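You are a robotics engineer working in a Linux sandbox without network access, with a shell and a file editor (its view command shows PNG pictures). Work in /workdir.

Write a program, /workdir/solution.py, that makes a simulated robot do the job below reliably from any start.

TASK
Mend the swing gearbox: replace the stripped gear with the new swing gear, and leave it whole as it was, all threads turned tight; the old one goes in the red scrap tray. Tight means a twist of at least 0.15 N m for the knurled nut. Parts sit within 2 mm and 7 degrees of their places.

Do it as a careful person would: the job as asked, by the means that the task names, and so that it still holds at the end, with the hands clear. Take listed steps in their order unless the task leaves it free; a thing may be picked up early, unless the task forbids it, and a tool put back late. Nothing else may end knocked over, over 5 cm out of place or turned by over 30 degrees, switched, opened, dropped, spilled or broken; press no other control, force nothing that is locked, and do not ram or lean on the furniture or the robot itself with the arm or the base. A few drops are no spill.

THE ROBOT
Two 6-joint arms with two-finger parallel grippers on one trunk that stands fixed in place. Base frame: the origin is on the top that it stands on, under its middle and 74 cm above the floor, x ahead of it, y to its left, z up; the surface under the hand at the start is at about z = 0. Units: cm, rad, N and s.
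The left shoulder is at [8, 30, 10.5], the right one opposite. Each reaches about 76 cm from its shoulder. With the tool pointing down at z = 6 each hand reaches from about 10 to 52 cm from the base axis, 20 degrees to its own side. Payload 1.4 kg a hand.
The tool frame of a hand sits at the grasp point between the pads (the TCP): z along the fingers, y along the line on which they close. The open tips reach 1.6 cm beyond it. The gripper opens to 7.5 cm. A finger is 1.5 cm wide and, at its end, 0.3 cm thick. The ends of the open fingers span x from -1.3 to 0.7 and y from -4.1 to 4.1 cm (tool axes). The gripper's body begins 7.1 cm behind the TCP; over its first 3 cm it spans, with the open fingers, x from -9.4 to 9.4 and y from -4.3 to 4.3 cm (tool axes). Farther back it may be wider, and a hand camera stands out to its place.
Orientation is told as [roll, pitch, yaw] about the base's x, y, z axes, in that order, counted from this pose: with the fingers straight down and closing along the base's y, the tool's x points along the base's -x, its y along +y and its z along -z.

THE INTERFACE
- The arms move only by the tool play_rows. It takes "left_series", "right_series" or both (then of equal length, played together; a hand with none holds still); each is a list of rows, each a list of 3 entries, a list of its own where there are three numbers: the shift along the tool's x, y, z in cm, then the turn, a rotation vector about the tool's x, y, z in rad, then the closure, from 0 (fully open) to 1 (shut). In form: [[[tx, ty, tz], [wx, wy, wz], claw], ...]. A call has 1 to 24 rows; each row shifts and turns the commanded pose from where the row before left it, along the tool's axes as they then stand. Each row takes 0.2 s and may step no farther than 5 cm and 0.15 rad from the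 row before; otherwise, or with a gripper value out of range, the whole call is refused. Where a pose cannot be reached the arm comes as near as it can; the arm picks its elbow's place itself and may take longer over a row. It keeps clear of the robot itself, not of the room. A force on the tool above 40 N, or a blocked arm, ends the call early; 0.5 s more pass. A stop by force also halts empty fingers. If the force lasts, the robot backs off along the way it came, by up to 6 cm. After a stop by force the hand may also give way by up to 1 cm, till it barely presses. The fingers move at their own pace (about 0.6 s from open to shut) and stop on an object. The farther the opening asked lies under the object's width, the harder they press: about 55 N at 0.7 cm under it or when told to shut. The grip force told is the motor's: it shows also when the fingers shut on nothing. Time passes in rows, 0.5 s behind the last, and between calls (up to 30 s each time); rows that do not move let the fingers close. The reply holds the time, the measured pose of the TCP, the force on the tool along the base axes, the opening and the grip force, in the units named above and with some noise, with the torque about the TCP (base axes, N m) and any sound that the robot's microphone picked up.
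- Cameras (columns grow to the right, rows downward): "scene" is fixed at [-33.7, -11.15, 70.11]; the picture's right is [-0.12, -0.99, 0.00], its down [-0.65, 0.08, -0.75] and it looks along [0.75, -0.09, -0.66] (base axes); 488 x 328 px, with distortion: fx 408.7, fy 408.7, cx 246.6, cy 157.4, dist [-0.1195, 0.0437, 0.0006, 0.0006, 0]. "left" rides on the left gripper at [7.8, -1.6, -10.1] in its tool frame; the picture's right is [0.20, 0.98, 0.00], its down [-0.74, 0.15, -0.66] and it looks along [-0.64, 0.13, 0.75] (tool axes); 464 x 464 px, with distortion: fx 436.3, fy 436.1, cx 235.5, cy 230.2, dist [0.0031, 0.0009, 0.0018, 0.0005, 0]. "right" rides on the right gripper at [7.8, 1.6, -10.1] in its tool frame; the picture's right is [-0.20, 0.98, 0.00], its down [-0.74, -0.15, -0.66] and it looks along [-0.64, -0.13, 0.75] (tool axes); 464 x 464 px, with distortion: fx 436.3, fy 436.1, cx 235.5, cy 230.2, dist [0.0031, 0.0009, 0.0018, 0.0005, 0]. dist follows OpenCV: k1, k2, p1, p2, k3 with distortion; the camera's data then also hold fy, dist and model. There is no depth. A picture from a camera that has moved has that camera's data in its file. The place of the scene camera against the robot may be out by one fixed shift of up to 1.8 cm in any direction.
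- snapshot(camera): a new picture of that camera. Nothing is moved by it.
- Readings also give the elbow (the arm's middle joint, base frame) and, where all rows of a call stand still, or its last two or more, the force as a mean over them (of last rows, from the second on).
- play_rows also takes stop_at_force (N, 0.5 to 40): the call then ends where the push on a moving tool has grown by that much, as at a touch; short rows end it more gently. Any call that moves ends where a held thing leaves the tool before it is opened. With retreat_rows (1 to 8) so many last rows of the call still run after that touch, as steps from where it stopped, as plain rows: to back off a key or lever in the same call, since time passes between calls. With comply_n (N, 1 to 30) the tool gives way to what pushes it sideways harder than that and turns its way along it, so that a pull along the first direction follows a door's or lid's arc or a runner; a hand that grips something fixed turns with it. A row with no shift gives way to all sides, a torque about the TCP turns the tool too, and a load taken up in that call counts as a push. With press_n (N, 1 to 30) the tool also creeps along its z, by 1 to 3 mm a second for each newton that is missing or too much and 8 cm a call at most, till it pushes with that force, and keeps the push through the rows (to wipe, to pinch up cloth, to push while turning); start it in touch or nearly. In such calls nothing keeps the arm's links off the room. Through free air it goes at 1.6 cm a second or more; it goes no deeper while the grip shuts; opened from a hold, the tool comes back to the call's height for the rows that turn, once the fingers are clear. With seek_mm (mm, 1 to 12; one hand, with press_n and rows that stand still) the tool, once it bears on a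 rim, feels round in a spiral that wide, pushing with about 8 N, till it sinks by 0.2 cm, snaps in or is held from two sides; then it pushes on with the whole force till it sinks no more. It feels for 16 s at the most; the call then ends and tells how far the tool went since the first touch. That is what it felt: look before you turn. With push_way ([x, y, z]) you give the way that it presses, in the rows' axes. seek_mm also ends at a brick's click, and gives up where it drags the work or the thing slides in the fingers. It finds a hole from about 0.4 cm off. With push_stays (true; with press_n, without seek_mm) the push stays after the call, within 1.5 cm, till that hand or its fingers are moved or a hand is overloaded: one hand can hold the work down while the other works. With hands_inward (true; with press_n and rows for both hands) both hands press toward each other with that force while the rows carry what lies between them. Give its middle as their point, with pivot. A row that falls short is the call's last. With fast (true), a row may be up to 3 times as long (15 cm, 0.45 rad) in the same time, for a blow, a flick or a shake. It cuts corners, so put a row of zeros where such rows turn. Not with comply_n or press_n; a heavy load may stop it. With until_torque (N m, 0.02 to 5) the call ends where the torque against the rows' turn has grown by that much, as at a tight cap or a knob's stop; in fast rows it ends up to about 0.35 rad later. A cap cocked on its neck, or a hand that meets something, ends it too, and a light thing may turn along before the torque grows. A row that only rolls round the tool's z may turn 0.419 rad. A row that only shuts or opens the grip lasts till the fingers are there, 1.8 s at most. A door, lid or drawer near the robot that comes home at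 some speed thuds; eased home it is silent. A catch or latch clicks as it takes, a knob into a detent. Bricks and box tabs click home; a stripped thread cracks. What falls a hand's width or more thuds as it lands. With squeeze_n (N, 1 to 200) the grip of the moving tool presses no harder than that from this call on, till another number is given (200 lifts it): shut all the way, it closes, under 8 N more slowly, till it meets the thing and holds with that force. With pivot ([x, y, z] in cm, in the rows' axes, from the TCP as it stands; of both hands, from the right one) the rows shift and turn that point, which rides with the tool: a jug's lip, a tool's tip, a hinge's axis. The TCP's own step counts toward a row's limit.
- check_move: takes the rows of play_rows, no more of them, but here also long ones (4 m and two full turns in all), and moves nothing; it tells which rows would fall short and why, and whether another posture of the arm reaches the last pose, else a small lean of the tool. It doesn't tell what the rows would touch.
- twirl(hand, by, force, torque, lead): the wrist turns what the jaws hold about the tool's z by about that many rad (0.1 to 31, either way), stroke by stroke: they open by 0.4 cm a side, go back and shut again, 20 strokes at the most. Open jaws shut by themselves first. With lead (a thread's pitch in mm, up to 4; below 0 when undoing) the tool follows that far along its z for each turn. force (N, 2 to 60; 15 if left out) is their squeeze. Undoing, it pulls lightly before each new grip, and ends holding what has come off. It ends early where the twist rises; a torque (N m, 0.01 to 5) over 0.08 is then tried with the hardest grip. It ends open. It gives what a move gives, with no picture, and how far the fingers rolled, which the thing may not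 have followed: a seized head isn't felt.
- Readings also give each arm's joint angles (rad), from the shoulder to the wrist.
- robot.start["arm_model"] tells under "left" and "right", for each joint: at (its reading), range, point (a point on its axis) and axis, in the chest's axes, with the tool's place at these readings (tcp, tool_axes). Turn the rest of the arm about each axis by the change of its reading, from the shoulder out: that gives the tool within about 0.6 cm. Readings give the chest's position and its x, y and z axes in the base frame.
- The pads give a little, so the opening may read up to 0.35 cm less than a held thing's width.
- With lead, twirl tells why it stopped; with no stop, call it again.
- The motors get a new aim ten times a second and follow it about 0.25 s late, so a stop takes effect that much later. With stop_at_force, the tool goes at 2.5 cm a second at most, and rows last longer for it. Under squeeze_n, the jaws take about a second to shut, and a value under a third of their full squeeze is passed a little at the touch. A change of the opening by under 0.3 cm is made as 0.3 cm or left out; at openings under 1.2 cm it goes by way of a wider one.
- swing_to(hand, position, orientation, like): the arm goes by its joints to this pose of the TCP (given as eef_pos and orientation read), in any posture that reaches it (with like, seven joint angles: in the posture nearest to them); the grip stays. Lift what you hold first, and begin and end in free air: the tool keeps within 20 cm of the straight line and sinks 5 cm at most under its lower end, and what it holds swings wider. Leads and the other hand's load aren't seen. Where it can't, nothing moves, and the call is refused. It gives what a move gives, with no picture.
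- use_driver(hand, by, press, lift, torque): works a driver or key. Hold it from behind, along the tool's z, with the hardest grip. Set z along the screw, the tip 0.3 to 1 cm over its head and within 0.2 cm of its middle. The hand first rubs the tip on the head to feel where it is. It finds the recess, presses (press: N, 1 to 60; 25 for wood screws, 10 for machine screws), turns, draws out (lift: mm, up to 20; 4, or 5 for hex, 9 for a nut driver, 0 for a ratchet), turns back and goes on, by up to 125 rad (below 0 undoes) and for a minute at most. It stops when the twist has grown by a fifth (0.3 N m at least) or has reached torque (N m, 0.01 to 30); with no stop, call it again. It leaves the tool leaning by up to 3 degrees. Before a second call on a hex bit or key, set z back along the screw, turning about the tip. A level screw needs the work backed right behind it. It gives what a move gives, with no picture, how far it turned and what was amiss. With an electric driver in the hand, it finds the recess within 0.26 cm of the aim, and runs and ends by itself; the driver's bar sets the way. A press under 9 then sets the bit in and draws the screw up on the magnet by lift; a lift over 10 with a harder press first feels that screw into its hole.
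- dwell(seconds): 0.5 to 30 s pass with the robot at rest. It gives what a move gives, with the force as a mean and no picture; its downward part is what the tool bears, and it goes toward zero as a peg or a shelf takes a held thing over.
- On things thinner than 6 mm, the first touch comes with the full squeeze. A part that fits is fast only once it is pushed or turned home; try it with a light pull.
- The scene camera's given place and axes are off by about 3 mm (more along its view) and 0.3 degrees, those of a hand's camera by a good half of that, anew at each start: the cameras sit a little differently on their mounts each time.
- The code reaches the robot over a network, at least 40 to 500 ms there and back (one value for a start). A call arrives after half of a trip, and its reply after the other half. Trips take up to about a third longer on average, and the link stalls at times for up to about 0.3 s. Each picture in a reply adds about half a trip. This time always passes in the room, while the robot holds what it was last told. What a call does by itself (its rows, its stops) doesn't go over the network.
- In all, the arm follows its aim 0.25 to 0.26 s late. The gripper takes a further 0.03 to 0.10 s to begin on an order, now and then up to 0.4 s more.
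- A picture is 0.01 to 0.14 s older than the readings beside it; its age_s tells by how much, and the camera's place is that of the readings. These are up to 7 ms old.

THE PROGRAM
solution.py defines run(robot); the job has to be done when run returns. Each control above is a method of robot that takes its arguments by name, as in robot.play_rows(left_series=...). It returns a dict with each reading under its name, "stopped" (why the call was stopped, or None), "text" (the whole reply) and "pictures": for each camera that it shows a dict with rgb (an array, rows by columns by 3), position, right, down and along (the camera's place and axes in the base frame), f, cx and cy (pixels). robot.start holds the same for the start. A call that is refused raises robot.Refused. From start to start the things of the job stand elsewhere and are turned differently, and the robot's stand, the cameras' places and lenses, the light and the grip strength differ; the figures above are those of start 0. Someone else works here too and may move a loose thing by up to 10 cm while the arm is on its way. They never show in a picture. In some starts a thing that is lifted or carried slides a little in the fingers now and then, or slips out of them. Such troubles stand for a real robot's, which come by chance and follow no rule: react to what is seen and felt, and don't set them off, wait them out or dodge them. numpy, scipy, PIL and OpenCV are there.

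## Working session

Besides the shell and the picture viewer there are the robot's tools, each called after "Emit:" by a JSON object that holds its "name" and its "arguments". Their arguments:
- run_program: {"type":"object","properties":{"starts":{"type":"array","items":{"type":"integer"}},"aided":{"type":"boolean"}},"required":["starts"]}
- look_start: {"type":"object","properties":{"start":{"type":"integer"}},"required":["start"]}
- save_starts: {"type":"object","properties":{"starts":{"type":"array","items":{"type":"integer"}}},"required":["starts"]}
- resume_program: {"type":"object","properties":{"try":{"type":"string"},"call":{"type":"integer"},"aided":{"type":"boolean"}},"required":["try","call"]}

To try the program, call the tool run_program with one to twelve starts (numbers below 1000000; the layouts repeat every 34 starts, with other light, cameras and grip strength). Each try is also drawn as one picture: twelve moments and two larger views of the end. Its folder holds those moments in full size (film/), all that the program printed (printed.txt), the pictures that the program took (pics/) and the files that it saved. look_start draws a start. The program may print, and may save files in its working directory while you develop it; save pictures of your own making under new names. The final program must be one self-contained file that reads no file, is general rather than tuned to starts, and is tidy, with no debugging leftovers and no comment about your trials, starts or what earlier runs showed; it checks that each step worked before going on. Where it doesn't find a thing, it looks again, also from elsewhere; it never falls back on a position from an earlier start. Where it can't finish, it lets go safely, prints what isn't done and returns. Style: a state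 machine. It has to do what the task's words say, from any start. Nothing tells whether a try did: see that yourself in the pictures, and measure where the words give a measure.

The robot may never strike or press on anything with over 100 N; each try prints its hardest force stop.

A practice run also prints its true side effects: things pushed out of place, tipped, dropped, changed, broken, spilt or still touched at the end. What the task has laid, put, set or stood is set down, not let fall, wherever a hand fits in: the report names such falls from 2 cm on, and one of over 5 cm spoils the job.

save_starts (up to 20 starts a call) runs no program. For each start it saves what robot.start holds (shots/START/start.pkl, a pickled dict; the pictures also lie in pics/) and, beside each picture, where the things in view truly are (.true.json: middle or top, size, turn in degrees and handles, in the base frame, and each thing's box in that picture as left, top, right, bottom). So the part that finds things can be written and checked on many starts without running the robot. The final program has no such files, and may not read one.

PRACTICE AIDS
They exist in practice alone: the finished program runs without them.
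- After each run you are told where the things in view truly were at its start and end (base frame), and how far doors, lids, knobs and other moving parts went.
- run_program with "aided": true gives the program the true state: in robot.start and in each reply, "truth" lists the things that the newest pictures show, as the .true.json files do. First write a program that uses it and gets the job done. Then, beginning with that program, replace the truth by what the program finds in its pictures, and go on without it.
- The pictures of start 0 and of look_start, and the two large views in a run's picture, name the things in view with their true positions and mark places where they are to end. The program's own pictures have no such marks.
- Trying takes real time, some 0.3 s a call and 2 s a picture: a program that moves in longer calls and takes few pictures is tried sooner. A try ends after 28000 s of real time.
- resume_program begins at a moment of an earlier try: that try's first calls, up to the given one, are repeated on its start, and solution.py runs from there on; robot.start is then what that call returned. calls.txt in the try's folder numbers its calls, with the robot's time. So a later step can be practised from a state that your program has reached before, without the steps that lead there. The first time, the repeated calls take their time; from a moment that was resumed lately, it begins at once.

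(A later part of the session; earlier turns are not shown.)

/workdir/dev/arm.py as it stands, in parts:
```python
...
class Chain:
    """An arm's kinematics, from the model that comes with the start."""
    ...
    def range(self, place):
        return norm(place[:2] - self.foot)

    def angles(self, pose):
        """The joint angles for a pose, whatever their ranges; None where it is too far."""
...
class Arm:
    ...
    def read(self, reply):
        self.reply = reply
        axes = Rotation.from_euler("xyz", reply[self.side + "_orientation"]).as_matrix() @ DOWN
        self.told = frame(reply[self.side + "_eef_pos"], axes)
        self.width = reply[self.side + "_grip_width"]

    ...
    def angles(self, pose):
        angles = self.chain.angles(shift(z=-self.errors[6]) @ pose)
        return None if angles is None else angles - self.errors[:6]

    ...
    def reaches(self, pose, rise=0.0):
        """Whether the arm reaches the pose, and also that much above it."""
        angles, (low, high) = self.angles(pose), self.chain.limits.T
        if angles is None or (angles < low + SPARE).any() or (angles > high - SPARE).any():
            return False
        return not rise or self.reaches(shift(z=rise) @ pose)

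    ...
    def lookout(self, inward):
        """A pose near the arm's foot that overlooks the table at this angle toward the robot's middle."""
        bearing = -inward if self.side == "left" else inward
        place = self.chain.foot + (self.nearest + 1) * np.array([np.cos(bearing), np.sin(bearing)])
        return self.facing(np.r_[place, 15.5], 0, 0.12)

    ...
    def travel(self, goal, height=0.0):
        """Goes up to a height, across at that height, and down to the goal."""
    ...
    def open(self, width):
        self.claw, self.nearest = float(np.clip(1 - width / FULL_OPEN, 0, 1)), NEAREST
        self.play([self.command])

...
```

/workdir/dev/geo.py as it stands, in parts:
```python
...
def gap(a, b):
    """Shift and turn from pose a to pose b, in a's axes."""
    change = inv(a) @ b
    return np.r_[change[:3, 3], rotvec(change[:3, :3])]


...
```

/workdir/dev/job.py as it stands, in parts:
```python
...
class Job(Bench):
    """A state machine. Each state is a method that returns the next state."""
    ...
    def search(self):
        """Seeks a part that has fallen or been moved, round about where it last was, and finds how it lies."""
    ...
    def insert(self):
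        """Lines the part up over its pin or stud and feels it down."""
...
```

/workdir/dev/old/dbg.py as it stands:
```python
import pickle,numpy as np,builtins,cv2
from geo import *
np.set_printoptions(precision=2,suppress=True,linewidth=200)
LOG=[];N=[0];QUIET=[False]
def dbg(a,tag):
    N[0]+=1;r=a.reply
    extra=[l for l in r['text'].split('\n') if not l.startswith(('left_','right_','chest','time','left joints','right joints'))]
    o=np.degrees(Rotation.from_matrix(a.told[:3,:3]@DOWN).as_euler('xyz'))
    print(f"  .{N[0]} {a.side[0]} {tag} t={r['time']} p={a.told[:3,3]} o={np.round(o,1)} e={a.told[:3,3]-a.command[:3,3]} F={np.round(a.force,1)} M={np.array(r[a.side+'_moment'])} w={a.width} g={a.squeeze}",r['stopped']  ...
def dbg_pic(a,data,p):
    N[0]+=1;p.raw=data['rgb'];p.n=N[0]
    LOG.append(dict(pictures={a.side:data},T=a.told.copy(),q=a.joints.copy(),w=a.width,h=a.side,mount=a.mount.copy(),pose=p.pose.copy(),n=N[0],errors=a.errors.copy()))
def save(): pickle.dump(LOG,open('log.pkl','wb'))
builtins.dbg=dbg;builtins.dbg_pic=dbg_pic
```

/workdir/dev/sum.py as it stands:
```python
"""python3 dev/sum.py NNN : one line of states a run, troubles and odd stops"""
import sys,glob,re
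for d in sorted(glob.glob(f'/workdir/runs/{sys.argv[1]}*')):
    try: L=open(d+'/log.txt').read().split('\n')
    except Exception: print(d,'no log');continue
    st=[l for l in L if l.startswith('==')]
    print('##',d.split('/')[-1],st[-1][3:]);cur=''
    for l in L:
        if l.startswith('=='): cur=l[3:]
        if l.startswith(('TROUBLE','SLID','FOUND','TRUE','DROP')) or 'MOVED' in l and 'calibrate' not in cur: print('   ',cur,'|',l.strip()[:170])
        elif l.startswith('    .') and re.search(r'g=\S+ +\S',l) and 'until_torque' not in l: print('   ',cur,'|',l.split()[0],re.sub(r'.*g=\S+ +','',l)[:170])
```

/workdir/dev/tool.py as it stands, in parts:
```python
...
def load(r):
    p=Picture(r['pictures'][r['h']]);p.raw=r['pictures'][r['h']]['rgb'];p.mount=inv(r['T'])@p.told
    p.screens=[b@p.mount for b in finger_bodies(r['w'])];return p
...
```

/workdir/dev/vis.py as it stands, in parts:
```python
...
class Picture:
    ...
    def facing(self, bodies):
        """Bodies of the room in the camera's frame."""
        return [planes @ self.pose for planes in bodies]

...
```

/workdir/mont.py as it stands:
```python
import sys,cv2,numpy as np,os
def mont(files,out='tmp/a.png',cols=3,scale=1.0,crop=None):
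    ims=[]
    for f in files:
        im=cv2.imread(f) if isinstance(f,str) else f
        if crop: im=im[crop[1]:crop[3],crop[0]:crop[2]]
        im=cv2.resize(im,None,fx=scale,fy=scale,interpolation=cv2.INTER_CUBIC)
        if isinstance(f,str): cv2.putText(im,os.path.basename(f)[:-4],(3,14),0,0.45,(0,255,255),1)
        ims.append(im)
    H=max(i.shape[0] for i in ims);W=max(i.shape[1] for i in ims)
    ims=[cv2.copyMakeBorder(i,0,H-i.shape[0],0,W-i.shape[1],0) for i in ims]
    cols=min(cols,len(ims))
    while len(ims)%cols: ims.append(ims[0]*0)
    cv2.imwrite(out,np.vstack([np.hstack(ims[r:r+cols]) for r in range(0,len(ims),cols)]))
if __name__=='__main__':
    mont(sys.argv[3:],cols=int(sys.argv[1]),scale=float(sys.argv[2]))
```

```bash
cd /workdir; python3 dev/sum.py 041_start113; n=$(grep -n "== scrap" runs/041_start113/log.txt | head -1 | cut -d: -f1); grep -n "^tray" runs/041_start113/log.txt | head -20; sed -n "$((n-3)),$((n+24))p" runs/041_start113/log.txt | cut -c1-170
```

```text
## 041_start113 withdraw stripped gear (call 1131, t=1719.3)
    scrap stripped gear (call 400, t=503.1) | SLID 0.50 0.71 [-0.2  -0.11 -0.19 -0.02  0.02 -0.1 ]
    scrap stripped gear (call 400, t=503.1) | TROUBLE a tray is not to be seen
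    scrap stripped gear (call 506, t=669.7) | SLID 0.30 0.64 [-0.12 -0.11 -0.46 -0.02  0.01 -0.01]
    scrap stripped gear (call 506, t=669.7) | .559 stopped in row 15 (left hand): the held thing left the tool; the commanded pose is now the measured one heard: thud stopped in row 15 (left hand): the held thing left the
    scrap stripped gear (call 506, t=669.7) | TROUBLE the left arm was stopped: stopped in row 15 (left hand): the held thing left the tool; the commanded pose is now the measured one
    search stripped gear (call 565, t=764.8) | FOUND [14.98 19.11  0.93] 0.9098085846001331
    search stripped gear (call 565, t=764.8) | TRUE
    grasp stripped gear (call 589, t=827.1) | TROUBLE the stripped gear is not where it was
    grasp stripped gear (call 603, t=853.1) | .615 left hand out of reach, approached as far as the arm can: row 1 (row 1: the arm would meet the robot's body; short by 0.3 cm and 0.0 rad)
    grasp stripped gear (call 603, t=853.1) | TROUBLE the left arm was stopped: out of reach
    grasp stripped gear (call 625, t=879.7) | .626 left hand out of reach, approached as far as the arm can: row 16 (row 16: the arm would meet the robot's body; short by 0.6 cm and 0.0 rad)
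    grasp stripped gear (call 625, t=879.7) | TROUBLE the left arm was stopped: out of reach
    grasp stripped gear (call 637, t=900.1) | .638 left hand out of reach, approached as far as the arm can: row 14 (row 14: the arm would meet the robot's body; short by 0.4 cm and 0.0 rad)
    grasp stripped gear (call 637, t=900.1) | TROUBLE the left arm was stopped: out of reach
    grasp stripped gear (call 648, t=916.3) | .649 left hand out of reach, approached as far as the arm can: row 3 (row 3: the arm would meet the robot's body; short by 0.4 cm and 0.0 rad)
    grasp stripped gear (call 648, t=916.3) | TROUBLE the left arm was stopped: out of reach
    grasp stripped gear (call 659, t=929.6) | .660 left hand out of reach, approached as far as the arm can: row 4 (row 4: the arm would meet the robot's body; short by 1.9 cm and 0.0 rad)
    grasp stripped gear (call 659, t=929.6) | TROUBLE the left arm was stopped: out of reach
    scrap stripped gear (call 685, t=960.7) | SLID 0.15 0.61 [-0.11 -0.1  -0.55 -0.03  0.03 -0.01]
    scrap stripped gear (call 685, t=960.7) | SLID 0.32 0.62 [-0.08 -0.09 -0.39 -0.02  0.02 -0.  ]
    scrap stripped gear (call 685, t=960.7) | .734 stopped in row 16 (left hand): the held thing left the tool; the commanded pose is now the measured one heard: thud stopped in row 16 (left hand): the held thing left the
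    scrap stripped gear (call 685, t=960.7) | TROUBLE the left arm was stopped: stopped in row 16 (left hand): the held thing left the tool; the commanded pose is now the measured one
    search stripped gear (call 740, t=1048.6) | FOUND [19.59 26.24  1.01] 2.1991083677599765
    search stripped gear (call 740, t=1048.6) | TRUE
    scrap stripped gear (call 785, t=1139.1) | TROUBLE a tray is not to be seen
    scrap stripped gear (call 914, t=1347.4) | SLID 0.23 0.60 [-0.19  0.23 -0.38  0.04  0.04  0.05]
    scrap stripped gear (call 914, t=1347.4) | SLID 0.57 0.69 [ 0.1  -0.09 -0.36 -0.01 -0.01 -0.08]
    scrap stripped gear (call 914, t=1347.4) | .969 stopped in row 6 (left hand): the held thing left the tool; the commanded pose is now the measured one heard: thud stopped in row 6 (left hand): the held thing left the t
    scrap stripped gear (call 914, t=1347.4) | TROUBLE the left arm was stopped: stopped in row 6 (left hand): the held thing left the tool; the commanded pose is now the measured one
    search stripped gear (call 975, t=1446.4) | FOUND [18.06 22.95  0.99] 1.2188328661270464
    search stripped gear (call 975, t=1446.4) | TRUE
    scrap stripped gear (call 1018, t=1532.2) | SLID 0.26 0.68 [ 0.04  0.1  -0.48  0.02 -0.01  0.02]
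    scrap stripped gear (call 1018, t=1532.2) | SLID 0.39 0.73 [ 0.02  0.15 -0.37  0.05 -0.01  0.  ]
    scrap stripped gear (call 1018, t=1532.2) | .1129 stopped in row 13 (left hand): the held thing left the tool; the commanded pose is now the measured one heard: thud stopped in row 13 (left hand): the held thing left the
    scrap stripped gear (call 1018, t=1532.2) | TROUBLE the left arm was stopped: stopped in row 13 (left hand): the held thing left the tool; the commanded pose is now the measured one
    give_up stripped gear (call 1129, t=1717.0) | TROUBLE the stripped gear has slipped out of the fingers
4:tray 2 [ 34. -22.   0.] 0.92
7:tray 3 [33. 24.  0.] 0.31
24:tray 3 [32. 28.  0.] 0.54
26:tray 3 [32. 27.  0.] 0.68
490:tray 2 [ 30. -23.   0.] 0.51
    .399 l7  t=503.1 p=[18.5   3.5   8.41] s=[13.  3. -1.] e=[ 0.01  0.04 -0.18] F=[-0.  1. -1.] Mz=0.02 w=1.26 g=30.8 
== deliver stripped gear (call 399, t=503.1)
  #400 stripped gear hand 0.67 [-0.16  0.03  2.5 ] [ 0.5 -0.2] -148
== scrap stripped gear (call 400, t=503.1)
    .401 l11  t=506.8 p=[ 27.6  -11.18  13.04] s=[ 4. 19. -1.] e=[0.15 0.05 0.14] F=[-2.  4. -3.] Mz=0.02 w=1.26 g=30.7 
  #402 stripped gear hand 0.66 [-0.15  0.02  2.48] [ 0.4 -0.2] -148
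tray 2 [ 30. -23.   0.] 0.51
    .403 l3  t=508.9 p=[ 24.44 -11.73  12.95] s=[ 4. 16. -1.] e=[0.23 0.08 0.09] F=[-0. -1.  0.] Mz=0.01 w=1.26 g=30.6 
  #404 stripped gear hand 0.67 [-0.16  0.03  2.5 ] [ 0.2 -0.3] -149
    .405 l15  t=512.8 p=[15.23 18.1  15.74] s=[ 6.  9. -1.] e=[ 0.11 -0.09  0.07] F=[ 1. -0.  1.] Mz=0.01 w=1.26 g=31.0 
  #406 stripped gear hand 0.58 [-0.18  0.03  2.51] [ 0.5 -0.2] -148
    .407 l7  t=515.3 p=[19.28 23.26 15.61] s=[ 5.  9. -1.] e=[ 0.01  0.11 -0.06] F=[-1. -0. -1.] Mz=-0.03 w=1.26 g=30.5 
  #408 stripped gear hand 0.64 [-0.16  0.04  2.51] [ 0.5 -0.2] -148
    .409 l7  t=517.6 p=[20.99 29.52 15.72] s=[ 5.  9. -1.] e=[0.06 0.13 0.05] F=[-2. -0. -2.] Mz=-0.03 w=1.26 g=30.6 
  #410 stripped gear hand 0.66 [-0.17  0.03  2.5 ] [ 0.5 -0.1] -148
    .411 l15  t=521.5 p=[ 9.34 15.6  15.64] s=[ 6.  9. -1.] e=[ 0.07  0.15 -0.03] F=[ 0.  1. -0.] Mz=0.03 w=1.26 g=30.7 
  #412 stripped gear hand 0.62 [-0.16  0.03  2.5 ] [ 0.4 -0.2] -148
    .413 l17  t=525.9 p=[19.79 35.83 15.62] s=[ 6.  9. -1.] e=[-0.01  0.08 -0.05] F=[-0. -1. -1.] Mz=0.0 w=1.26 g=31.0 
  #414 stripped gear hand 0.68 [-0.16  0.03  2.5 ] [ 0.4 -0.1] -148
    .415 l3  t=527.4 p=[20.69 32.51 15.63] s=[ 7.  9. -1.] e=[-0.05  0.01 -0.04] F=[-0. -0. -2.] Mz=-0.02 w=1.26 g=30.7 
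  #416 stripped gear hand 0.69 [-0.16  0.03  2.5 ] [0.6 0. ] -148
    .417 l5  t=529.4 p=[20.51 26.44 15.65] s=[ 6.  9. -1.] e=[ 0.04  0.14 -0.02] F=[-1.  0. -2.] Mz=0.03 w=1.26 g=30.8 
  #418 stripped gear hand 0.70 [-0.16  0.04  2.51] [ 0.4 -0.2] -148
    .419 l7  t=531.8 p=[17.6  20.65 15.65] s=[ 6.  9. -1.] e=[ 0.05  0.11 -0.02] F=[ 0.  0. -1.] Mz=0.05 w=1.26 g=30.8 
  #420 stripped gear hand 0.60 [-0.18  0.05  2.54] [ 0.3 -0.3] -148
    .421 l7  t=534.2 p=[12.58 16.61 15.68] s=[ 6. 10. -1.] e=[0.12 0.05 0.01] F=[-2.  1. -3.] Mz=0.08 w=1.26 g=30.8 
  #422 stripped gear hand 0.57 [-0.17  0.04  2.52] [ 0.4 -0.3] -148
    .423 l7  t=536.8 p=[ 6.25 15.17 15.74] s=[ 6. 10. -1.] e=[0.08 0.07 0.07] F=[ 1. -0. -0.] Mz=-0.02 w=1.26 g=31.0 
```

```bash
cd /workdir; python3 dev/show.py 041_start113 402 404 602 -p; grep -n "^tray" runs/041_start147/log.txt runs/031_start113/log.txt| head -20;  sed -n '/== grasp stripped gear (call 589/,/== grasp stripped gear (call 625/p' runs/041_start113/log.txt | grep -v "^    \.\(59\|60\|62\)" | cut -c1-190 | head -50
```

```text
runs/041_start147/log.txt:4:tray 2 [ 35. -21.   0.] 0.95
runs/041_start147/log.txt:7:tray 3 [33. 24.  0.] 0.33
runs/041_start147/log.txt:25:tray 3 [32. 28.  0.] 0.55
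runs/041_start147/log.txt:28:tray 3 [33. 27.  0.] 0.68
runs/031_start113/log.txt:4:tray 2 [ 34. -22.   0.] 0.92
runs/031_start113/log.txt:7:tray 3 [33. 24.  0.] 0.30
runs/031_start113/log.txt:27:tray 3 [32. 27.  0.] 0.52
runs/031_start113/log.txt:29:tray 3 [33. 28.  0.] 0.64
== grasp stripped gear (call 589, t=827.1)
hold [50.72  0.42  0.81] [14.96 19.11  2.48]
  #593 stripped gear table 0.09 [16.84 17.42  0.08] [-0.9 -0.2] -4
TROUBLE the stripped gear is not where it was
== recover stripped gear (call 593, t=840.7)
  #600 box 0.90/261 d=[ 0.13 -0.05  0.02] [-0.1 -0.3 -0.3] z=0.00 tilt=0.1 
== approach stripped gear (call 600, t=849.8)
  #603 box 0.84/174 d=[-0.12  0.06  0.  ] [0.  0.2 0.2] z=0.01 tilt=0.1 
  #603 stripped gear table 0.69 [17.58 27.97  0.01] [-0.8 -0. ] 1
== grasp stripped gear (call 603, t=853.1)
hold [-49.28  -0.     0.  ] [17.58 27.97  2.46]
  #606 stripped gear table 0.70 [17.38 28.09 -0.04] [-0.1  0. ] 1
    .610 l1  t=863.7 p=[17.91 27.31  4.57] s=[-43.   2.  -1.] e=[0.21 0.06 0.54] F=[ 1.  1. -0.] Mz=-0.02 w=2.3 g=0.0 
    .611 l1  t=864.5 p=[17.91 27.31  4.56] s=[-43.   2.  -1.] e=[0.22 0.07 0.52] F=[0. 0. 0.] Mz=-0.01 w=2.3 g=0.1 
    .612 l1  t=865.3 p=[17.94 27.28  4.54] s=[-42.   2.  -1.] e=[0.26 0.04 0.5 ] F=[0. 1. 1.] Mz=-0.01 w=2.3 g=0.0 
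    .613 l1  t=866.1 p=[17.93 27.29  4.54] s=[-42.   2.  -1.] e=[0.28 0.04 0.49] F=[1. 1. 1.] Mz=-0.01 w=2.3 g=0.1 
  #614 stripped gear table 0.62 [17.33 28.08 -0.01] [-0.  0.] 0
line_up [0.14 0.02 0.09] [0.1  0.1  0.14]
    .615 l2  t=867.3 p=[17.93 27.29  4.54] s=[-42.   2.  -1.] e=[0.36 0.06 1.09] F=[-0.  1.  1.] Mz=-0.04 w=2.3 g=0.0  left hand out of reach, approached as far as the arm can: row 1 (row 1:
TROUBLE the left arm was stopped: out of reach
== recover stripped gear (call 615, t=867.3)
    .616 l1  t=868.1 p=[17.93 27.29  4.54] s=[-42.   2.  -1.] e=[0.32 0.05 0.79] F=[1. 1. 0.] Mz=0.0 w=2.3 g=0.1 
    .617 l2  t=869.1 p=[18.16 27.27  5.23] s=[-43.   3.  -2.] e=[ 0.23 -0.02  0.69] F=[ 0.  0. -1.] Mz=0.02 w=2.3 g=0.1 
    .618 l3  t=870.3 p=[18.11 27.28  6.38] s=[-43.   3.  -1.] e=[-0.04  0.   -0.05] F=[-0.  0. -1.] Mz=-0.02 w=2.3 g=0.0 
    .619 l3  t=871.5 p=[18.1  27.31  7.56] s=[-43.   3.  -1.] e=[ 0.    0.02 -0.02] F=[-1.  0. -0.] Mz=0.02 w=2.3 g=0.0 
  #622 box 0.90/261 d=[ 0.13 -0.07  0.01] [-0.1 -0.2 -0.2] z=0.01 tilt=0.1 
== approach stripped gear (call 622, t=875.5)
  #625 stripped gear table 0.70 [17.35 28.26 -0.07] [-0.1  0. ] 1
== grasp stripped gear (call 625, t=879.7)
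```

View /workdir/tmp/a.png

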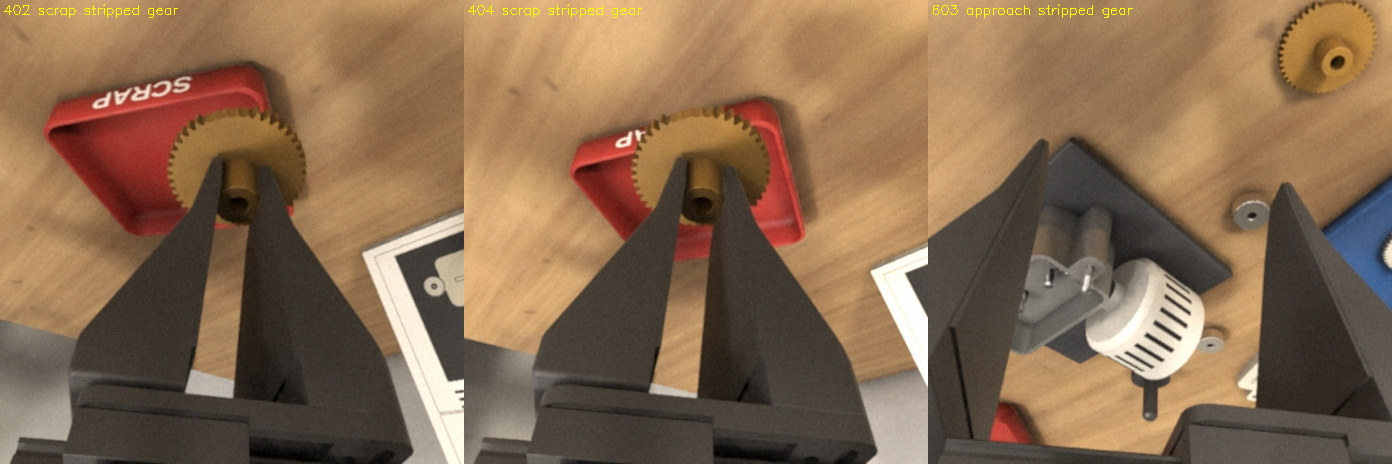

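```bash
cd /workdir; for s in 141 146 147 150 154 166 167 168 170; do python3 dev/sum.py 041_start$s | cut -c1-210 | awk '{k=$0; gsub(/\(call[^)]*\)/,"",k); gsub(/[-0-9.]+/,"",k); if(c[k]++<2) print}' | sed 's/left hand out of reach, approached as far as the arm can://; s/right hand out of reach, approached as far as the arm can://' ; done; echo; grep -c SLID runs/03[168]_*/log.txt runs/041*/log.txt | grep -v ":0"
```

```text
## 041_start141 withdraw first nut (call 371, t=773.0)
    deliver first nut (call 132, t=219.7) | .135 heard: thud
    deliver first nut (call 132, t=219.7) | DROP first nut [ 6.87 -0.74 12.21]
    deliver first nut (call 132, t=219.7) | TROUBLE practice drop
    search first nut (call 142, t=235.7) | FOUND [ 40.74 -20.36   0.51] 0.5617463264971279
    search first nut (call 142, t=235.7) | TRUE ([16.1, 1.1, 7.0], 0, 'G', [-6.4, -0.5, 7.0]) ([40.0, -19.8, 0.9], 44, 'G', [25.3, -3.5, 0.9])
    grasp first nut (call 233, t=521.1) | TROUBLE the first nut is not where it was
    grasp first nut (call 247, t=549.5) | TROUBLE the first nut is not where it was
## 041_start146 withdraw (call 1071, t=1469.3)
    deliver second nut (call 261, t=405.4) | DROP second nut [-6.5   1.77 12.16]
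    deliver second nut (call 261, t=405.4) | TROUBLE practice drop
    search second nut (call 271, t=421.1) | FOUND [52.32 23.74  0.65] 0.24714666058577225
    search second nut (call 271, t=421.1) | TRUE ([50.9, 23.6, 0.7], 0, 'G', [-9.8, 8.5, 0.7]) ([31.8, 34.8, 0.7], 0, 'G', [3.7, -9.1, 0.7])
    scrap stripped gear (call 414, t=631.3) | SLID 0.51 0.64 [-0.04  0.01 -0.27  0.01  0.02 -0.06]
    deliver new gear (call 462, t=693.9) | SLID 0.38 0.54 [-0.41 -0.16  0.02 -0.01  0.01 -0.07]
    insert second nut (call 719, t=960.0) | TROUBLE the gearbox is not where it was
## 041_start147 withdraw cover (call 655, t=1405.0)
    deliver cover (call 299, t=441.5) | DROP cover [-0.93  1.24 12.7 ]
    deliver cover (call 299, t=441.5) | TROUBLE practice drop
    search cover (call 309, t=452.5) | .336  row 12 (row 12: the arm would meet the robot's body; short by 0.5 cm and 0.035 rad)
    search cover (call 309, t=452.5) | TRUE ([20.2, 7.7, 7.8], 39, 'G', [-0.9, 2.0, 7.8])
    search cover (call 309, t=452.5) | TROUBLE the left arm was stopped: out of reach
    search cover (call 342, t=544.1) | .356  row 12 (row 12: the arm would meet the robot's body; short by 0.4 cm and 0.035 rad)
    search cover (call 342, t=544.1) | TRUE ([20.2, 7.7, 7.8], 39, 'G', [-1.0, 2.0, 7.8])
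    search cover (call 342, t=544.1) | TROUBLE the left arm was stopped: out of reach
    search cover (call 362, t=594.8) | TRUE
    search cover (call 425, t=767.4) | TRUE
    search cover (call 485, t=930.3) | TROUBLE the cover is not to be seen
    search cover (call 571, t=1168.9) | TROUBLE the cover is not to be seen
## 041_start150 withdraw worm wheel (call 589, t=1483.0)
    deliver worm wheel (call 315, t=545.2) | DROP worm wheel [-2.65  0.96 15.32]
    deliver worm wheel (call 315, t=545.2) | TROUBLE practice drop
    search worm wheel (call 325, t=559.6) | TRUE ([29.4, 23.6, 5.7], 52, 'G', [-1.5, -0.8, 5.6])
    search worm wheel (call 325, t=559.6) | TROUBLE the worm wheel is not to be seen
    search worm wheel (call 415, t=872.9) | TRUE ([29.4, 23.6, 5.7], 52, 'G', [-1.5, -0.7, 5.7])
    search worm wheel (call 415, t=872.9) | TROUBLE the worm wheel is not to be seen
## 041_start154 withdraw stripped gear (call 814, t=1546.0)
    deliver stripped gear (call 395, t=517.4) | DROP stripped gear [ 3.03 -1.35 12.37]
    deliver stripped gear (call 395, t=517.4) | TROUBLE practice drop
    search stripped gear (call 405, t=527.3) | .441  row 5 (row 5: the arm would meet the robot's body; short by 1.0 cm and 0.052 rad)
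    search stripped gear (call 405, t=527.3) | TRUE
    search stripped gear (call 405, t=527.3) | TROUBLE the right arm was stopped: out of reach
    search stripped gear (call 447, t=633.6) | .473  row 5 (row 5: the arm would meet the robot's body; short by 0.5 cm and 0.035 rad)
    search stripped gear (call 447, t=633.6) | TRUE
    search stripped gear (call 447, t=633.6) | TROUBLE the right arm was stopped: out of reach
## 041_start166 withdraw new gear (call 664, t=1315.6)
    deliver new gear (call 389, t=566.8) | DROP new gear [ 2.3   0.9  12.44]
    deliver new gear (call 389, t=566.8) | TROUBLE practice drop
    search new gear (call 399, t=582.0) | TRUE ([30.9, 20.8, 5.2], 37, 'G', [0.1, -0.1, 5.1])
    search new gear (call 399, t=582.0) | TROUBLE the new gear is not to be seen
    search new gear (call 489, t=829.6) | TRUE ([30.9, 20.8, 5.2], 37, 'G', [0.1, -0.0, 5.2])
    search new gear (call 489, t=829.6) | TROUBLE the new gear is not to be seen
## 041_start167 withdraw worm wheel (call 584, t=795.9)
    deliver worm wheel (call 464, t=612.4) | DROP worm wheel [-4.23  0.93 15.14]
    deliver worm wheel (call 464, t=612.4) | TROUBLE practice drop
    search worm wheel (call 474, t=625.1) | FOUND [19.8   9.12  4.56] 102.45686229606663
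    search worm wheel (call 474, t=625.1) | TRUE ([17.3, 9.1, 4.7], 101, 'G', [0.3, -3.2, 4.7])
    grasp worm wheel (call 498, t=691.8) | TROUBLE the worm wheel is out of reach
    grasp worm wheel (call 506, t=707.1) | TROUBLE the worm wheel is not where it was
    grasp worm wheel (call 517, t=724.5) | TROUBLE the worm wheel is not where it was
    grasp worm wheel (call 528, t=742.3) | TROUBLE the worm wheel is out of reach
## 041_start168 withdraw (call 958, t=1689.5)
    deliver cover (call 539, t=935.1) | DROP cover [-2.13 -3.15 12.49]
    deliver cover (call 539, t=935.1) | TROUBLE practice drop
    search cover (call 549, t=952.7) | FOUND [22.9  27.71  1.51] 10.664243808970138
    search cover (call 549, t=952.7) | TRUE ([23.9, 27.0, 1.6], 11, 'G', [-6.4, -3.9, 1.6])
## 041_start170 withdraw (call 1218, t=1481.4)
    deliver first nut (call 871, t=994.7) | DROP first nut [ 8.44  0.72 12.1 ]
    deliver first nut (call 871, t=994.7) | TROUBLE practice drop
    search first nut (call 881, t=1006.7) | FOUND [ 40.64 -21.56   0.52] 179.32660945704183
    search first nut (call 881, t=1006.7) | TRUE ([26.0, -11.8, 7.0], 0, 'G', [-6.2, -0.6, 7.0]) ([39.9, -21.5, 0.7], 180, 'G', [9.6, 5.7, 0.8])
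    grasp first nut (call 905, t=1066.7) | TROUBLE the fingers have met the first nut
    put_aside first nut (call 968, t=1136.9) | TROUBLE the first nut is yet to be seen standing
    search first nut (call 989, t=1168.3) | FOUND [ 24.4  -29.24   0.55] 0.3333532053975287
    search first nut (call 989, t=1168.3) | TRUE ([26.0, -11.8, 7.0], 0, 'G', [-6.2, -0.6, 7.0]) ([23.7, -29.2, 0.7], 0, 'G', [7.1, -12.0, 0.7])
    grasp first nut (call 1013, t=1231.5) | TROUBLE the first nut is not where it was

runs/031_start103/log.txt:1
runs/031_start104/log.txt:1
runs/031_start106/log.txt:1
runs/031_start118/log.txt:1
runs/036_start122/log.txt:1
runs/036_start124/log.txt:2
runs/036_start126/log.txt:2
runs/036_start127/log.txt:2
runs/036_start128/log.txt:1
runs/036_start131/log.txt:1
runs/038_start163/log.txt:1
runs/038_start165/log.txt:2
runs/041_start113/log.txt:8
runs/041_start146/log.txt:2
runs/041_start159/log.txt:1
```

```bash
cd /workdir; for r in 031 036 038 041; do python3 dev/sum.py $r | awk '/^##/{s=$2} /SLID|left the tool/&&!/TROUBLE/{print s,$0}' | grep -v 041_start113 | sed 's/(call \([0-9]*\), t=[0-9.]*)/\1/; s/stopped in row \([0-9]*\).*/OUT row \1/' | cut -c1-130; done; python3 - <<'EOF'
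import re,glob
# height of the held nut in the hand, per carry
for d in sorted(glob.glob('/workdir/runs/03[168]_*')+glob.glob('/workdir/runs/041_*')):
    try:L=open(d+'/log.txt').read().split('\n')
    except: continue
    cur=[];out=[]
    for l in L:
        m=re.search(r'#\d+ (.*) hand (\S+) \[\s*(\S+)\s+(\S+)\s+(\S+?)\s*\]',l)
        if m and float(m[2])>0.5: cur.append((m[1],float(m[5])))
        if l.startswith(('== lift','== withdraw')) and cur:
            z=[c[1] for c in cur]
            if max(z)-min(z)>0.25 or max(z)-{'nut':2.15,'cover':2.62,'wheel':5.2,'gear':2.45}[cur[0][0].split()[-1]]>0.35: out.append(f"{cur[0][0]}:{z[0]:.2f}>{max(z):.2f}")
            cur=[]
    if out: print(d[-12:],*out)
EOF
```

```text
031_start103     deliver first nut 128 | SLID 0.55 0.75 [ 0.25 -0.1   0.38 -0.   -0.06  0.  ]
031_start104     scrap stripped gear 343 | SLID 0.30 0.75 [-0.01 -0.01 -0.41  0.01  0.01 -0.05]
031_start106     put_aside second nut 243 | SLID 0.70 0.85 [-0.12 -0.05  0.01 -0.05  0.12 -0.  ]
031_start113     put_aside first nut 140 | .141 OUT row 4
031_start118     insert second nut 1395 | SLID 0.51 0.74 [ 0.04 -0.   -0.02  0.05 -0.    0.  ]
036_start122     deliver first nut 138 | SLID 0.22 0.57 [ 0.3   0.04  0.63  0.04 -0.07 -0.01]
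036_start124     deliver first nut 121 | SLID 0.52 0.81 [ 0.05 -0.3   0.13 -0.05 -0.03  0.  ]
036_start124     insert first nut 762 | SLID 0.55 0.77 [ 0.06 -0.02 -0.02 -0.   -0.06 -0.  ]
036_start126     deliver first nut 123 | SLID 0.27 0.76 [ 0.27 -0.21  0.4  -0.01 -0.06  0.  ]
036_start126     recover second nut 261 | SLID 0.16 0.31 [ 0.4   0.14 -0.15  0.02 -0.06 -0.  ]
036_start127     put_aside first nut 128 | SLID 0.60 0.79 [-0.06 -0.34 -0.04 -0.04  0.02 -0.  ]
036_start127     deliver second nut 261 | SLID 0.25 0.66 [ 0.03 -0.49 -0.09 -0.04 -0.   -0.  ]
036_start128     deliver second nut 279 | SLID 0.23 0.55 [-0.45 -0.24 -0.37 -0.02  0.08 -0.  ]
036_start131     deliver first nut 137 | SLID 0.53 0.69 [ 0.05 -0.08 -0.06 -0.03  0.03  0.  ]
038_start159     put_aside second nut 276 | .277 OUT row 8
038_start160     grasp cover 282 | .284 OUT row 2
038_start163     put_aside second nut 265 | SLID 0.57 0.78 [-0.03 -0.06 -0.34  0.03 -0.02 -0.  ]
038_start165     scrap stripped gear 375 | SLID 0.52 0.79 [ 0.02  0.01 -0.3   0.   -0.   -0.04]
038_start165     insert new gear 445 | SLID 0.61 0.79 [-0.1  -0.01 -0.07 -0.02  0.07 -0.08]
041_start146     scrap stripped gear 414 | SLID 0.51 0.64 [-0.04  0.01 -0.27  0.01  0.02 -0.06]
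041_start146     deliver new gear 462 | SLID 0.38 0.54 [-0.41 -0.16  0.02 -0.01  0.01 -0.07]
041_start159     put_aside first nut 134 | SLID 0.62 0.76 [-0.01  0.    0.08  0.02  0.04  0.  ]
031_start104 stripped gear:2.41>2.84
036_start128 second nut:2.74>2.74 second nut:2.14>2.14
038_start163 second nut:2.09>2.38 worm wheel:5.19>5.19
038_start165 stripped gear:2.28>2.74
041_start113 stripped gear:2.50>3.29 stripped gear:2.40>3.41 stripped gear:2.42>3.20 stripped gear:2.39>3.41
041_start146 stripped gear:2.51>2.82 new gear:1.99>2.38
```

```bash
cd /workdir; grep -h -B1 "would meet" runs/041_start1{47,54,13}/log.txt runs/0[23]*/log.txt | grep "would meet" | sed 's/ e=.*row \([0-9]*\):/ row \1/' | cut -c1-150 | awk '!c[$5 $6 $7]++' | head -24; cat > solution.py <<'EOF'
import sys;sys.path.insert(0,'/workdir/dev')
import dbg,pickle
from job import *
def run(robot):
    j=Job(robot);rng=np.random.default_rng(0);out=[]
    for a in j.arms: a.travel(a.lookout(-0.2))
    a=j.arms[0]
    for k in range(900):
        r=rng.uniform(8,19);b=rng.uniform(-1.7,1.0);z=rng.choice([rng.uniform(1.5,5),rng.uniform(5,17)])
        roll=rng.uniform(-2.1,2.1);lean=rng.choice([0,rng.uniform(-0.4,0.7)]);sway=rng.choice([0,0,rng.uniform(-.4,.4)])
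        T=a.facing(np.r_[a.chain.foot+r*np.array([np.cos(b),np.sin(b)]),z],roll,lean,sway)
        if not a.reaches(T): continue
        mid=a.facing(np.r_[a.chain.foot+22*np.array([np.cos(b),np.sin(b)]),min(z,12)],roll,max(lean,0.1),sway)
        rows=[];c=a.command
        for g in (mid,T):
            s=gap(c,g);rows.append([s[:3].tolist(),s[3:].tolist(),0.5]);c=g
        try: rep=robot.check_move(left_series=rows)
        except robot.Refused as e: print(e);continue
        out.append((T,(r,b,z,roll,lean,sway),rep['text']))
    pickle.dump(out,open('self.pkl','wb'))
    print(len(out),out[0][2][:400])
EOF
```

```text
    .336 l13  t=535.2 p=[-0.91 18.75 12.46] s=[128.  10.  -0.] row 12 the arm would meet the robot's body; short by 0.5 cm and 0.035 rad)
    .356 l13  t=585.8 p=[-0.07 18.34 12.54] s=[128.  10.   0.] row 12 the arm would meet the robot's body; short by 0.4 cm and 0.035 rad)
    .419 l13  t=759.0 p=[16.99 33.28 12.19] s=[-106.    8.   -1.] row 11 the arm would meet the robot's body; short by 0.2 cm and 0.052 rad)
    .479 l13  t=921.6 p=[16.98 33.96 12.07] s=[-110.    8.   -1.] row 12 the arm would meet the robot's body; short by 0.3 cm and 0.087 rad)
    .441 r22  t=624.0 p=[ 11.63 -17.73  13.01] s=[133.  11.   0.] row 5 the arm would meet the robot's body; short by 1.0 cm and 0.052 rad)
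    .473 r22  t=698.6 p=[ 12.03 -17.86  13.03] s=[134.  11.  -0.] row 5 the arm would meet the robot's body; short by 0.5 cm and 0.035 rad)
    .509 r21  t=783.8 p=[ 11.95 -17.64  13.07] s=[134.  12.  -0.] row 5 the arm would meet the robot's body; short by 0.7 cm and 0.035 rad)
    .529 r17  t=831.2 p=[ 18.51 -35.02  13.  ] s=[112.  25.  -0.] row 11 the arm would meet the robot's body; short by 0.8 cm and 0.07 rad)
    .590 r22  t=983.9 p=[ 18.87 -15.27  13.12] s=[134.  37.  -1.] row 8 the arm would meet the robot's body; short by 0.8 cm and 0.052 rad)
    .639 r24  t=1105.3 p=[ 19.46 -15.75  13.4 ] s=[135.  39.  -1.] row 11 the arm would meet the robot's body; short by 0.9 cm and 0.052 rad)
    .680 r16  t=1209.6 p=[ 19.53 -29.31  13.17] s=[115.  23.  -0.] row 10 the arm would meet the robot's body; short by 0.5 cm and 0.017 rad)
    .709 r16  t=1279.6 p=[ 19.38 -28.46  13.03] s=[117.  22.  -0.] row 11 the arm would meet the robot's body; short by 1.0 cm and 0.052 rad)
    .729 r16  t=1327.6 p=[ 19.45 -29.42  12.98] s=[116.  22.  -1.] row 11 the arm would meet the robot's body; short by 0.4 cm and 0.052 rad)
    .749 r16  t=1376.0 p=[ 19.47 -28.83  13.02] s=[120.  20.  -0.] row 12 the arm would meet the robot's body; short by 0.5 cm and 0.07 rad)
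    .814 r15  t=1546.0 p=[ 19.29 -26.73  12.8 ] s=[122.  18.  -0.] row 12 the arm would meet the robot's body; short by 0.9 cm and 0.052 rad)
    .615 l2  t=867.3 p=[17.93 27.29  4.54] s=[-42.   2.  -1.] row 1 the arm would meet the robot's body; short by 0.3 cm and 0.0 rad)
    .626 l17  t=884.2 p=[18.63 28.06  7.45] s=[89.  3. -0.] row 16 the arm would meet the robot's body; short by 0.6 cm and 0.0 rad)
    .638 l16  t=904.3 p=[17.67 27.57  8.86] s=[-73.   2.  -1.] row 14 the arm would meet the robot's body; short by 0.4 cm and 0.0 rad)
    .649 l5  t=918.2 p=[18.17 27.53  8.77] s=[ 2.  2. -1.] row 3 the arm would meet the robot's body; short by 0.4 cm and 0.0 rad)
    .660 l5  t=931.7 p=[18.14 27.48  8.76] s=[ 2.  3. -1.] row 4 the arm would meet the robot's body; short by 1.9 cm and 0.0 rad)
    .294 r3  t=486.3 p=[  2.24 -11.32   9.18] s=[67.  2.  2.] row 1 the arm would meet the robot's body; short by 0.9 cm and 0.0 rad)
```

Emit:
{"name": "run_program", "arguments": {"starts": [141], "aided": true}}

```text
start 141: the program ran to its end; ended at 211 s after 770 calls; force stops 0; side effects: none; picture: runs/042_start141/film.png
truly, at the start (base frame, cm): swing gear case middle [22.3, 0.1, 3.8], turned -36.0 degrees; new swing gear middle [30.2, 22.0, 1.5], turned -107.0 degrees; gearbox cover middle [20.7, -2.2, 6.5], turned -36.0 degrees; knurled nut middle [16.1, 1.1, 7.0], turned -36.0 degrees; knurled nut middle [25.2, -5.5, 7.0], turned -36.0 degrees; scrap top [28.1, -26.5, 0.4], turned -107.0 degrees; blue spares tray middle [30.2, 22.0, 0.6], turned -107.0 degrees; red scrap tray middle [28.1, -26.5, 1.2], turned -107.0 degrees; gearbox leaflet middle [57.1, -6.0, 13.3], turned -97.0 degrees
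truly, at the end (base frame, cm): swing gear case middle [22.3, 0.1, 3.8], turned -36.0 degrees; gearbox cover middle [20.7, -2.2, 6.5], turned -36.0 degrees; knurled nut middle [16.1, 1.1, 7.0], turned -36.0 degrees; knurled nut middle [25.2, -5.5, 7.0], turned -36.0 degrees; scrap top [28.1, -26.5, 0.4], turned -107.0 degrees; red scrap tray middle [28.1, -26.5, 1.2], turned -107.0 degrees; blue spares tray middle [30.2, 22.0, 0.6], turned -107.0 degrees
768 left hand would fall short: row 2 (row 2: the arm would meet the robot's body; short by 2.0 cm and 0.0 rad; no clear posture reaches the last pose from here; it does with the tool turned by [0.017, 0.262, -0.052] rad about the base axes)
```

```bash
cd /workdir; cat > tmp/t_self2.py <<'EOF'
import sys;sys.path.insert(0,'/workdir/dev')
import dbg,pickle,collections
from job import *
D=pickle.load(open('runs/042_start141/self.pkl','rb'))
print(collections.Counter(re.sub(r'[-\d.]+','',t)[:110] for _,_,t in D).most_common(6))
ch=Chain(pickle.load(open('shots/5/start.pkl','rb')),'left')
X=np.array([p for _,p,_ in D]);bad=np.array(['row 2: the arm would meet' in t for _,_,t in D]);ok=np.array(['short' not in t for _,_,t in D])
Q=np.array([ch.angles(T) for T,_,_ in D])
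print(ch.points.round(1),ch.limits.round(2))
import cv2
im=np.full((900,1500,3),255,np.uint8)
def plot(k,x,y,xr,yr,m,name):
    ox,oy=500*(k%3),450*(k//3)
    for u,v,b,o in zip(x[m],y[m],bad[m],ok[m]):
        if b or o: cv2.circle(im,(int(ox+20+460*(u-xr[0])/(xr[1]-xr[0])),int(oy+430-400*(v-yr[0])/(yr[1]-yr[0]))),4,(0,0,255) if b else (0,160,0),-1)
    cv2.putText(im,f'{name} {xr} {yr}',(ox+5,oy+15),0,0.45,(0,0,0));cv2.rectangle(im,(ox+20,oy+30),(ox+480,oy+430),(0,0,0))
st=(X[:,4]==0)&(X[:,5]==0);al=np.ones(len(X),bool)
plot(0,X[:,3],X[:,0],(-2.1,2.1),(8,19),st&(X[:,2]<5),'roll r low')
plot(1,X[:,3],X[:,0],(-2.1,2.1),(8,19),st&(X[:,2]>5),'roll r high')
plot(2,X[:,2],X[:,0],(1,17),(8,19),st,'z r')
plot(3,Q[:,2],Q[:,3],(1.5,3.2),(0,3),al,'q2 q3')
plot(4,Q[:,1],Q[:,2],(-1.5,1.5),(1.5,3.2),al,'q1 q2')
plot(5,X[:,4],X[:,0],(-.4,.7),(8,19),al,'lean r')
cv2.imwrite('tmp/a.png',im);print(Q.min(0),Q.max(0))
EOF
python3 tmp/t_self2.py
```

```text
[('every row is in reach', 420), ("left hand would fall short: row  (row : the arm would meet the robot's body; short by  cm and  rad; no clear p", 276), ("left hand would fall short: row ,  (row : the arm would meet the robot's body; short by  cm and  rad; no clear", 54), ("left hand would fall short: row ,  (row : the arm would meet the robot's body; short by  cm and  rad; another ", 12), ("left hand would fall short: row  (row : the arm would meet the robot's body; short by  cm and  rad; another po", 2), ('left hand would fall short: row ,  (row : joint  at its end ( is at the shoulder); short by  cm and  rad; no c', 2)]
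[[ 6.  30.   6.4]
 [ 8.  30.  10.5]
 [19.5 29.9 34.3]
 [44.7 29.7 35.3]
 [48.5 29.7 27.8]
 [44.4 29.7 24.4]] [[-2.58  3.02]
 [-1.54  2.06]
 [ 0.78  3.05]
 [-1.54  1.54]
 [ 0.03  3.11]
 [-2.06  2.06]]
[-1.84 -1.47  1.86  0.58  0.95 -1.93] [2.8  0.25 2.94 1.47 2.3  1.99]
```

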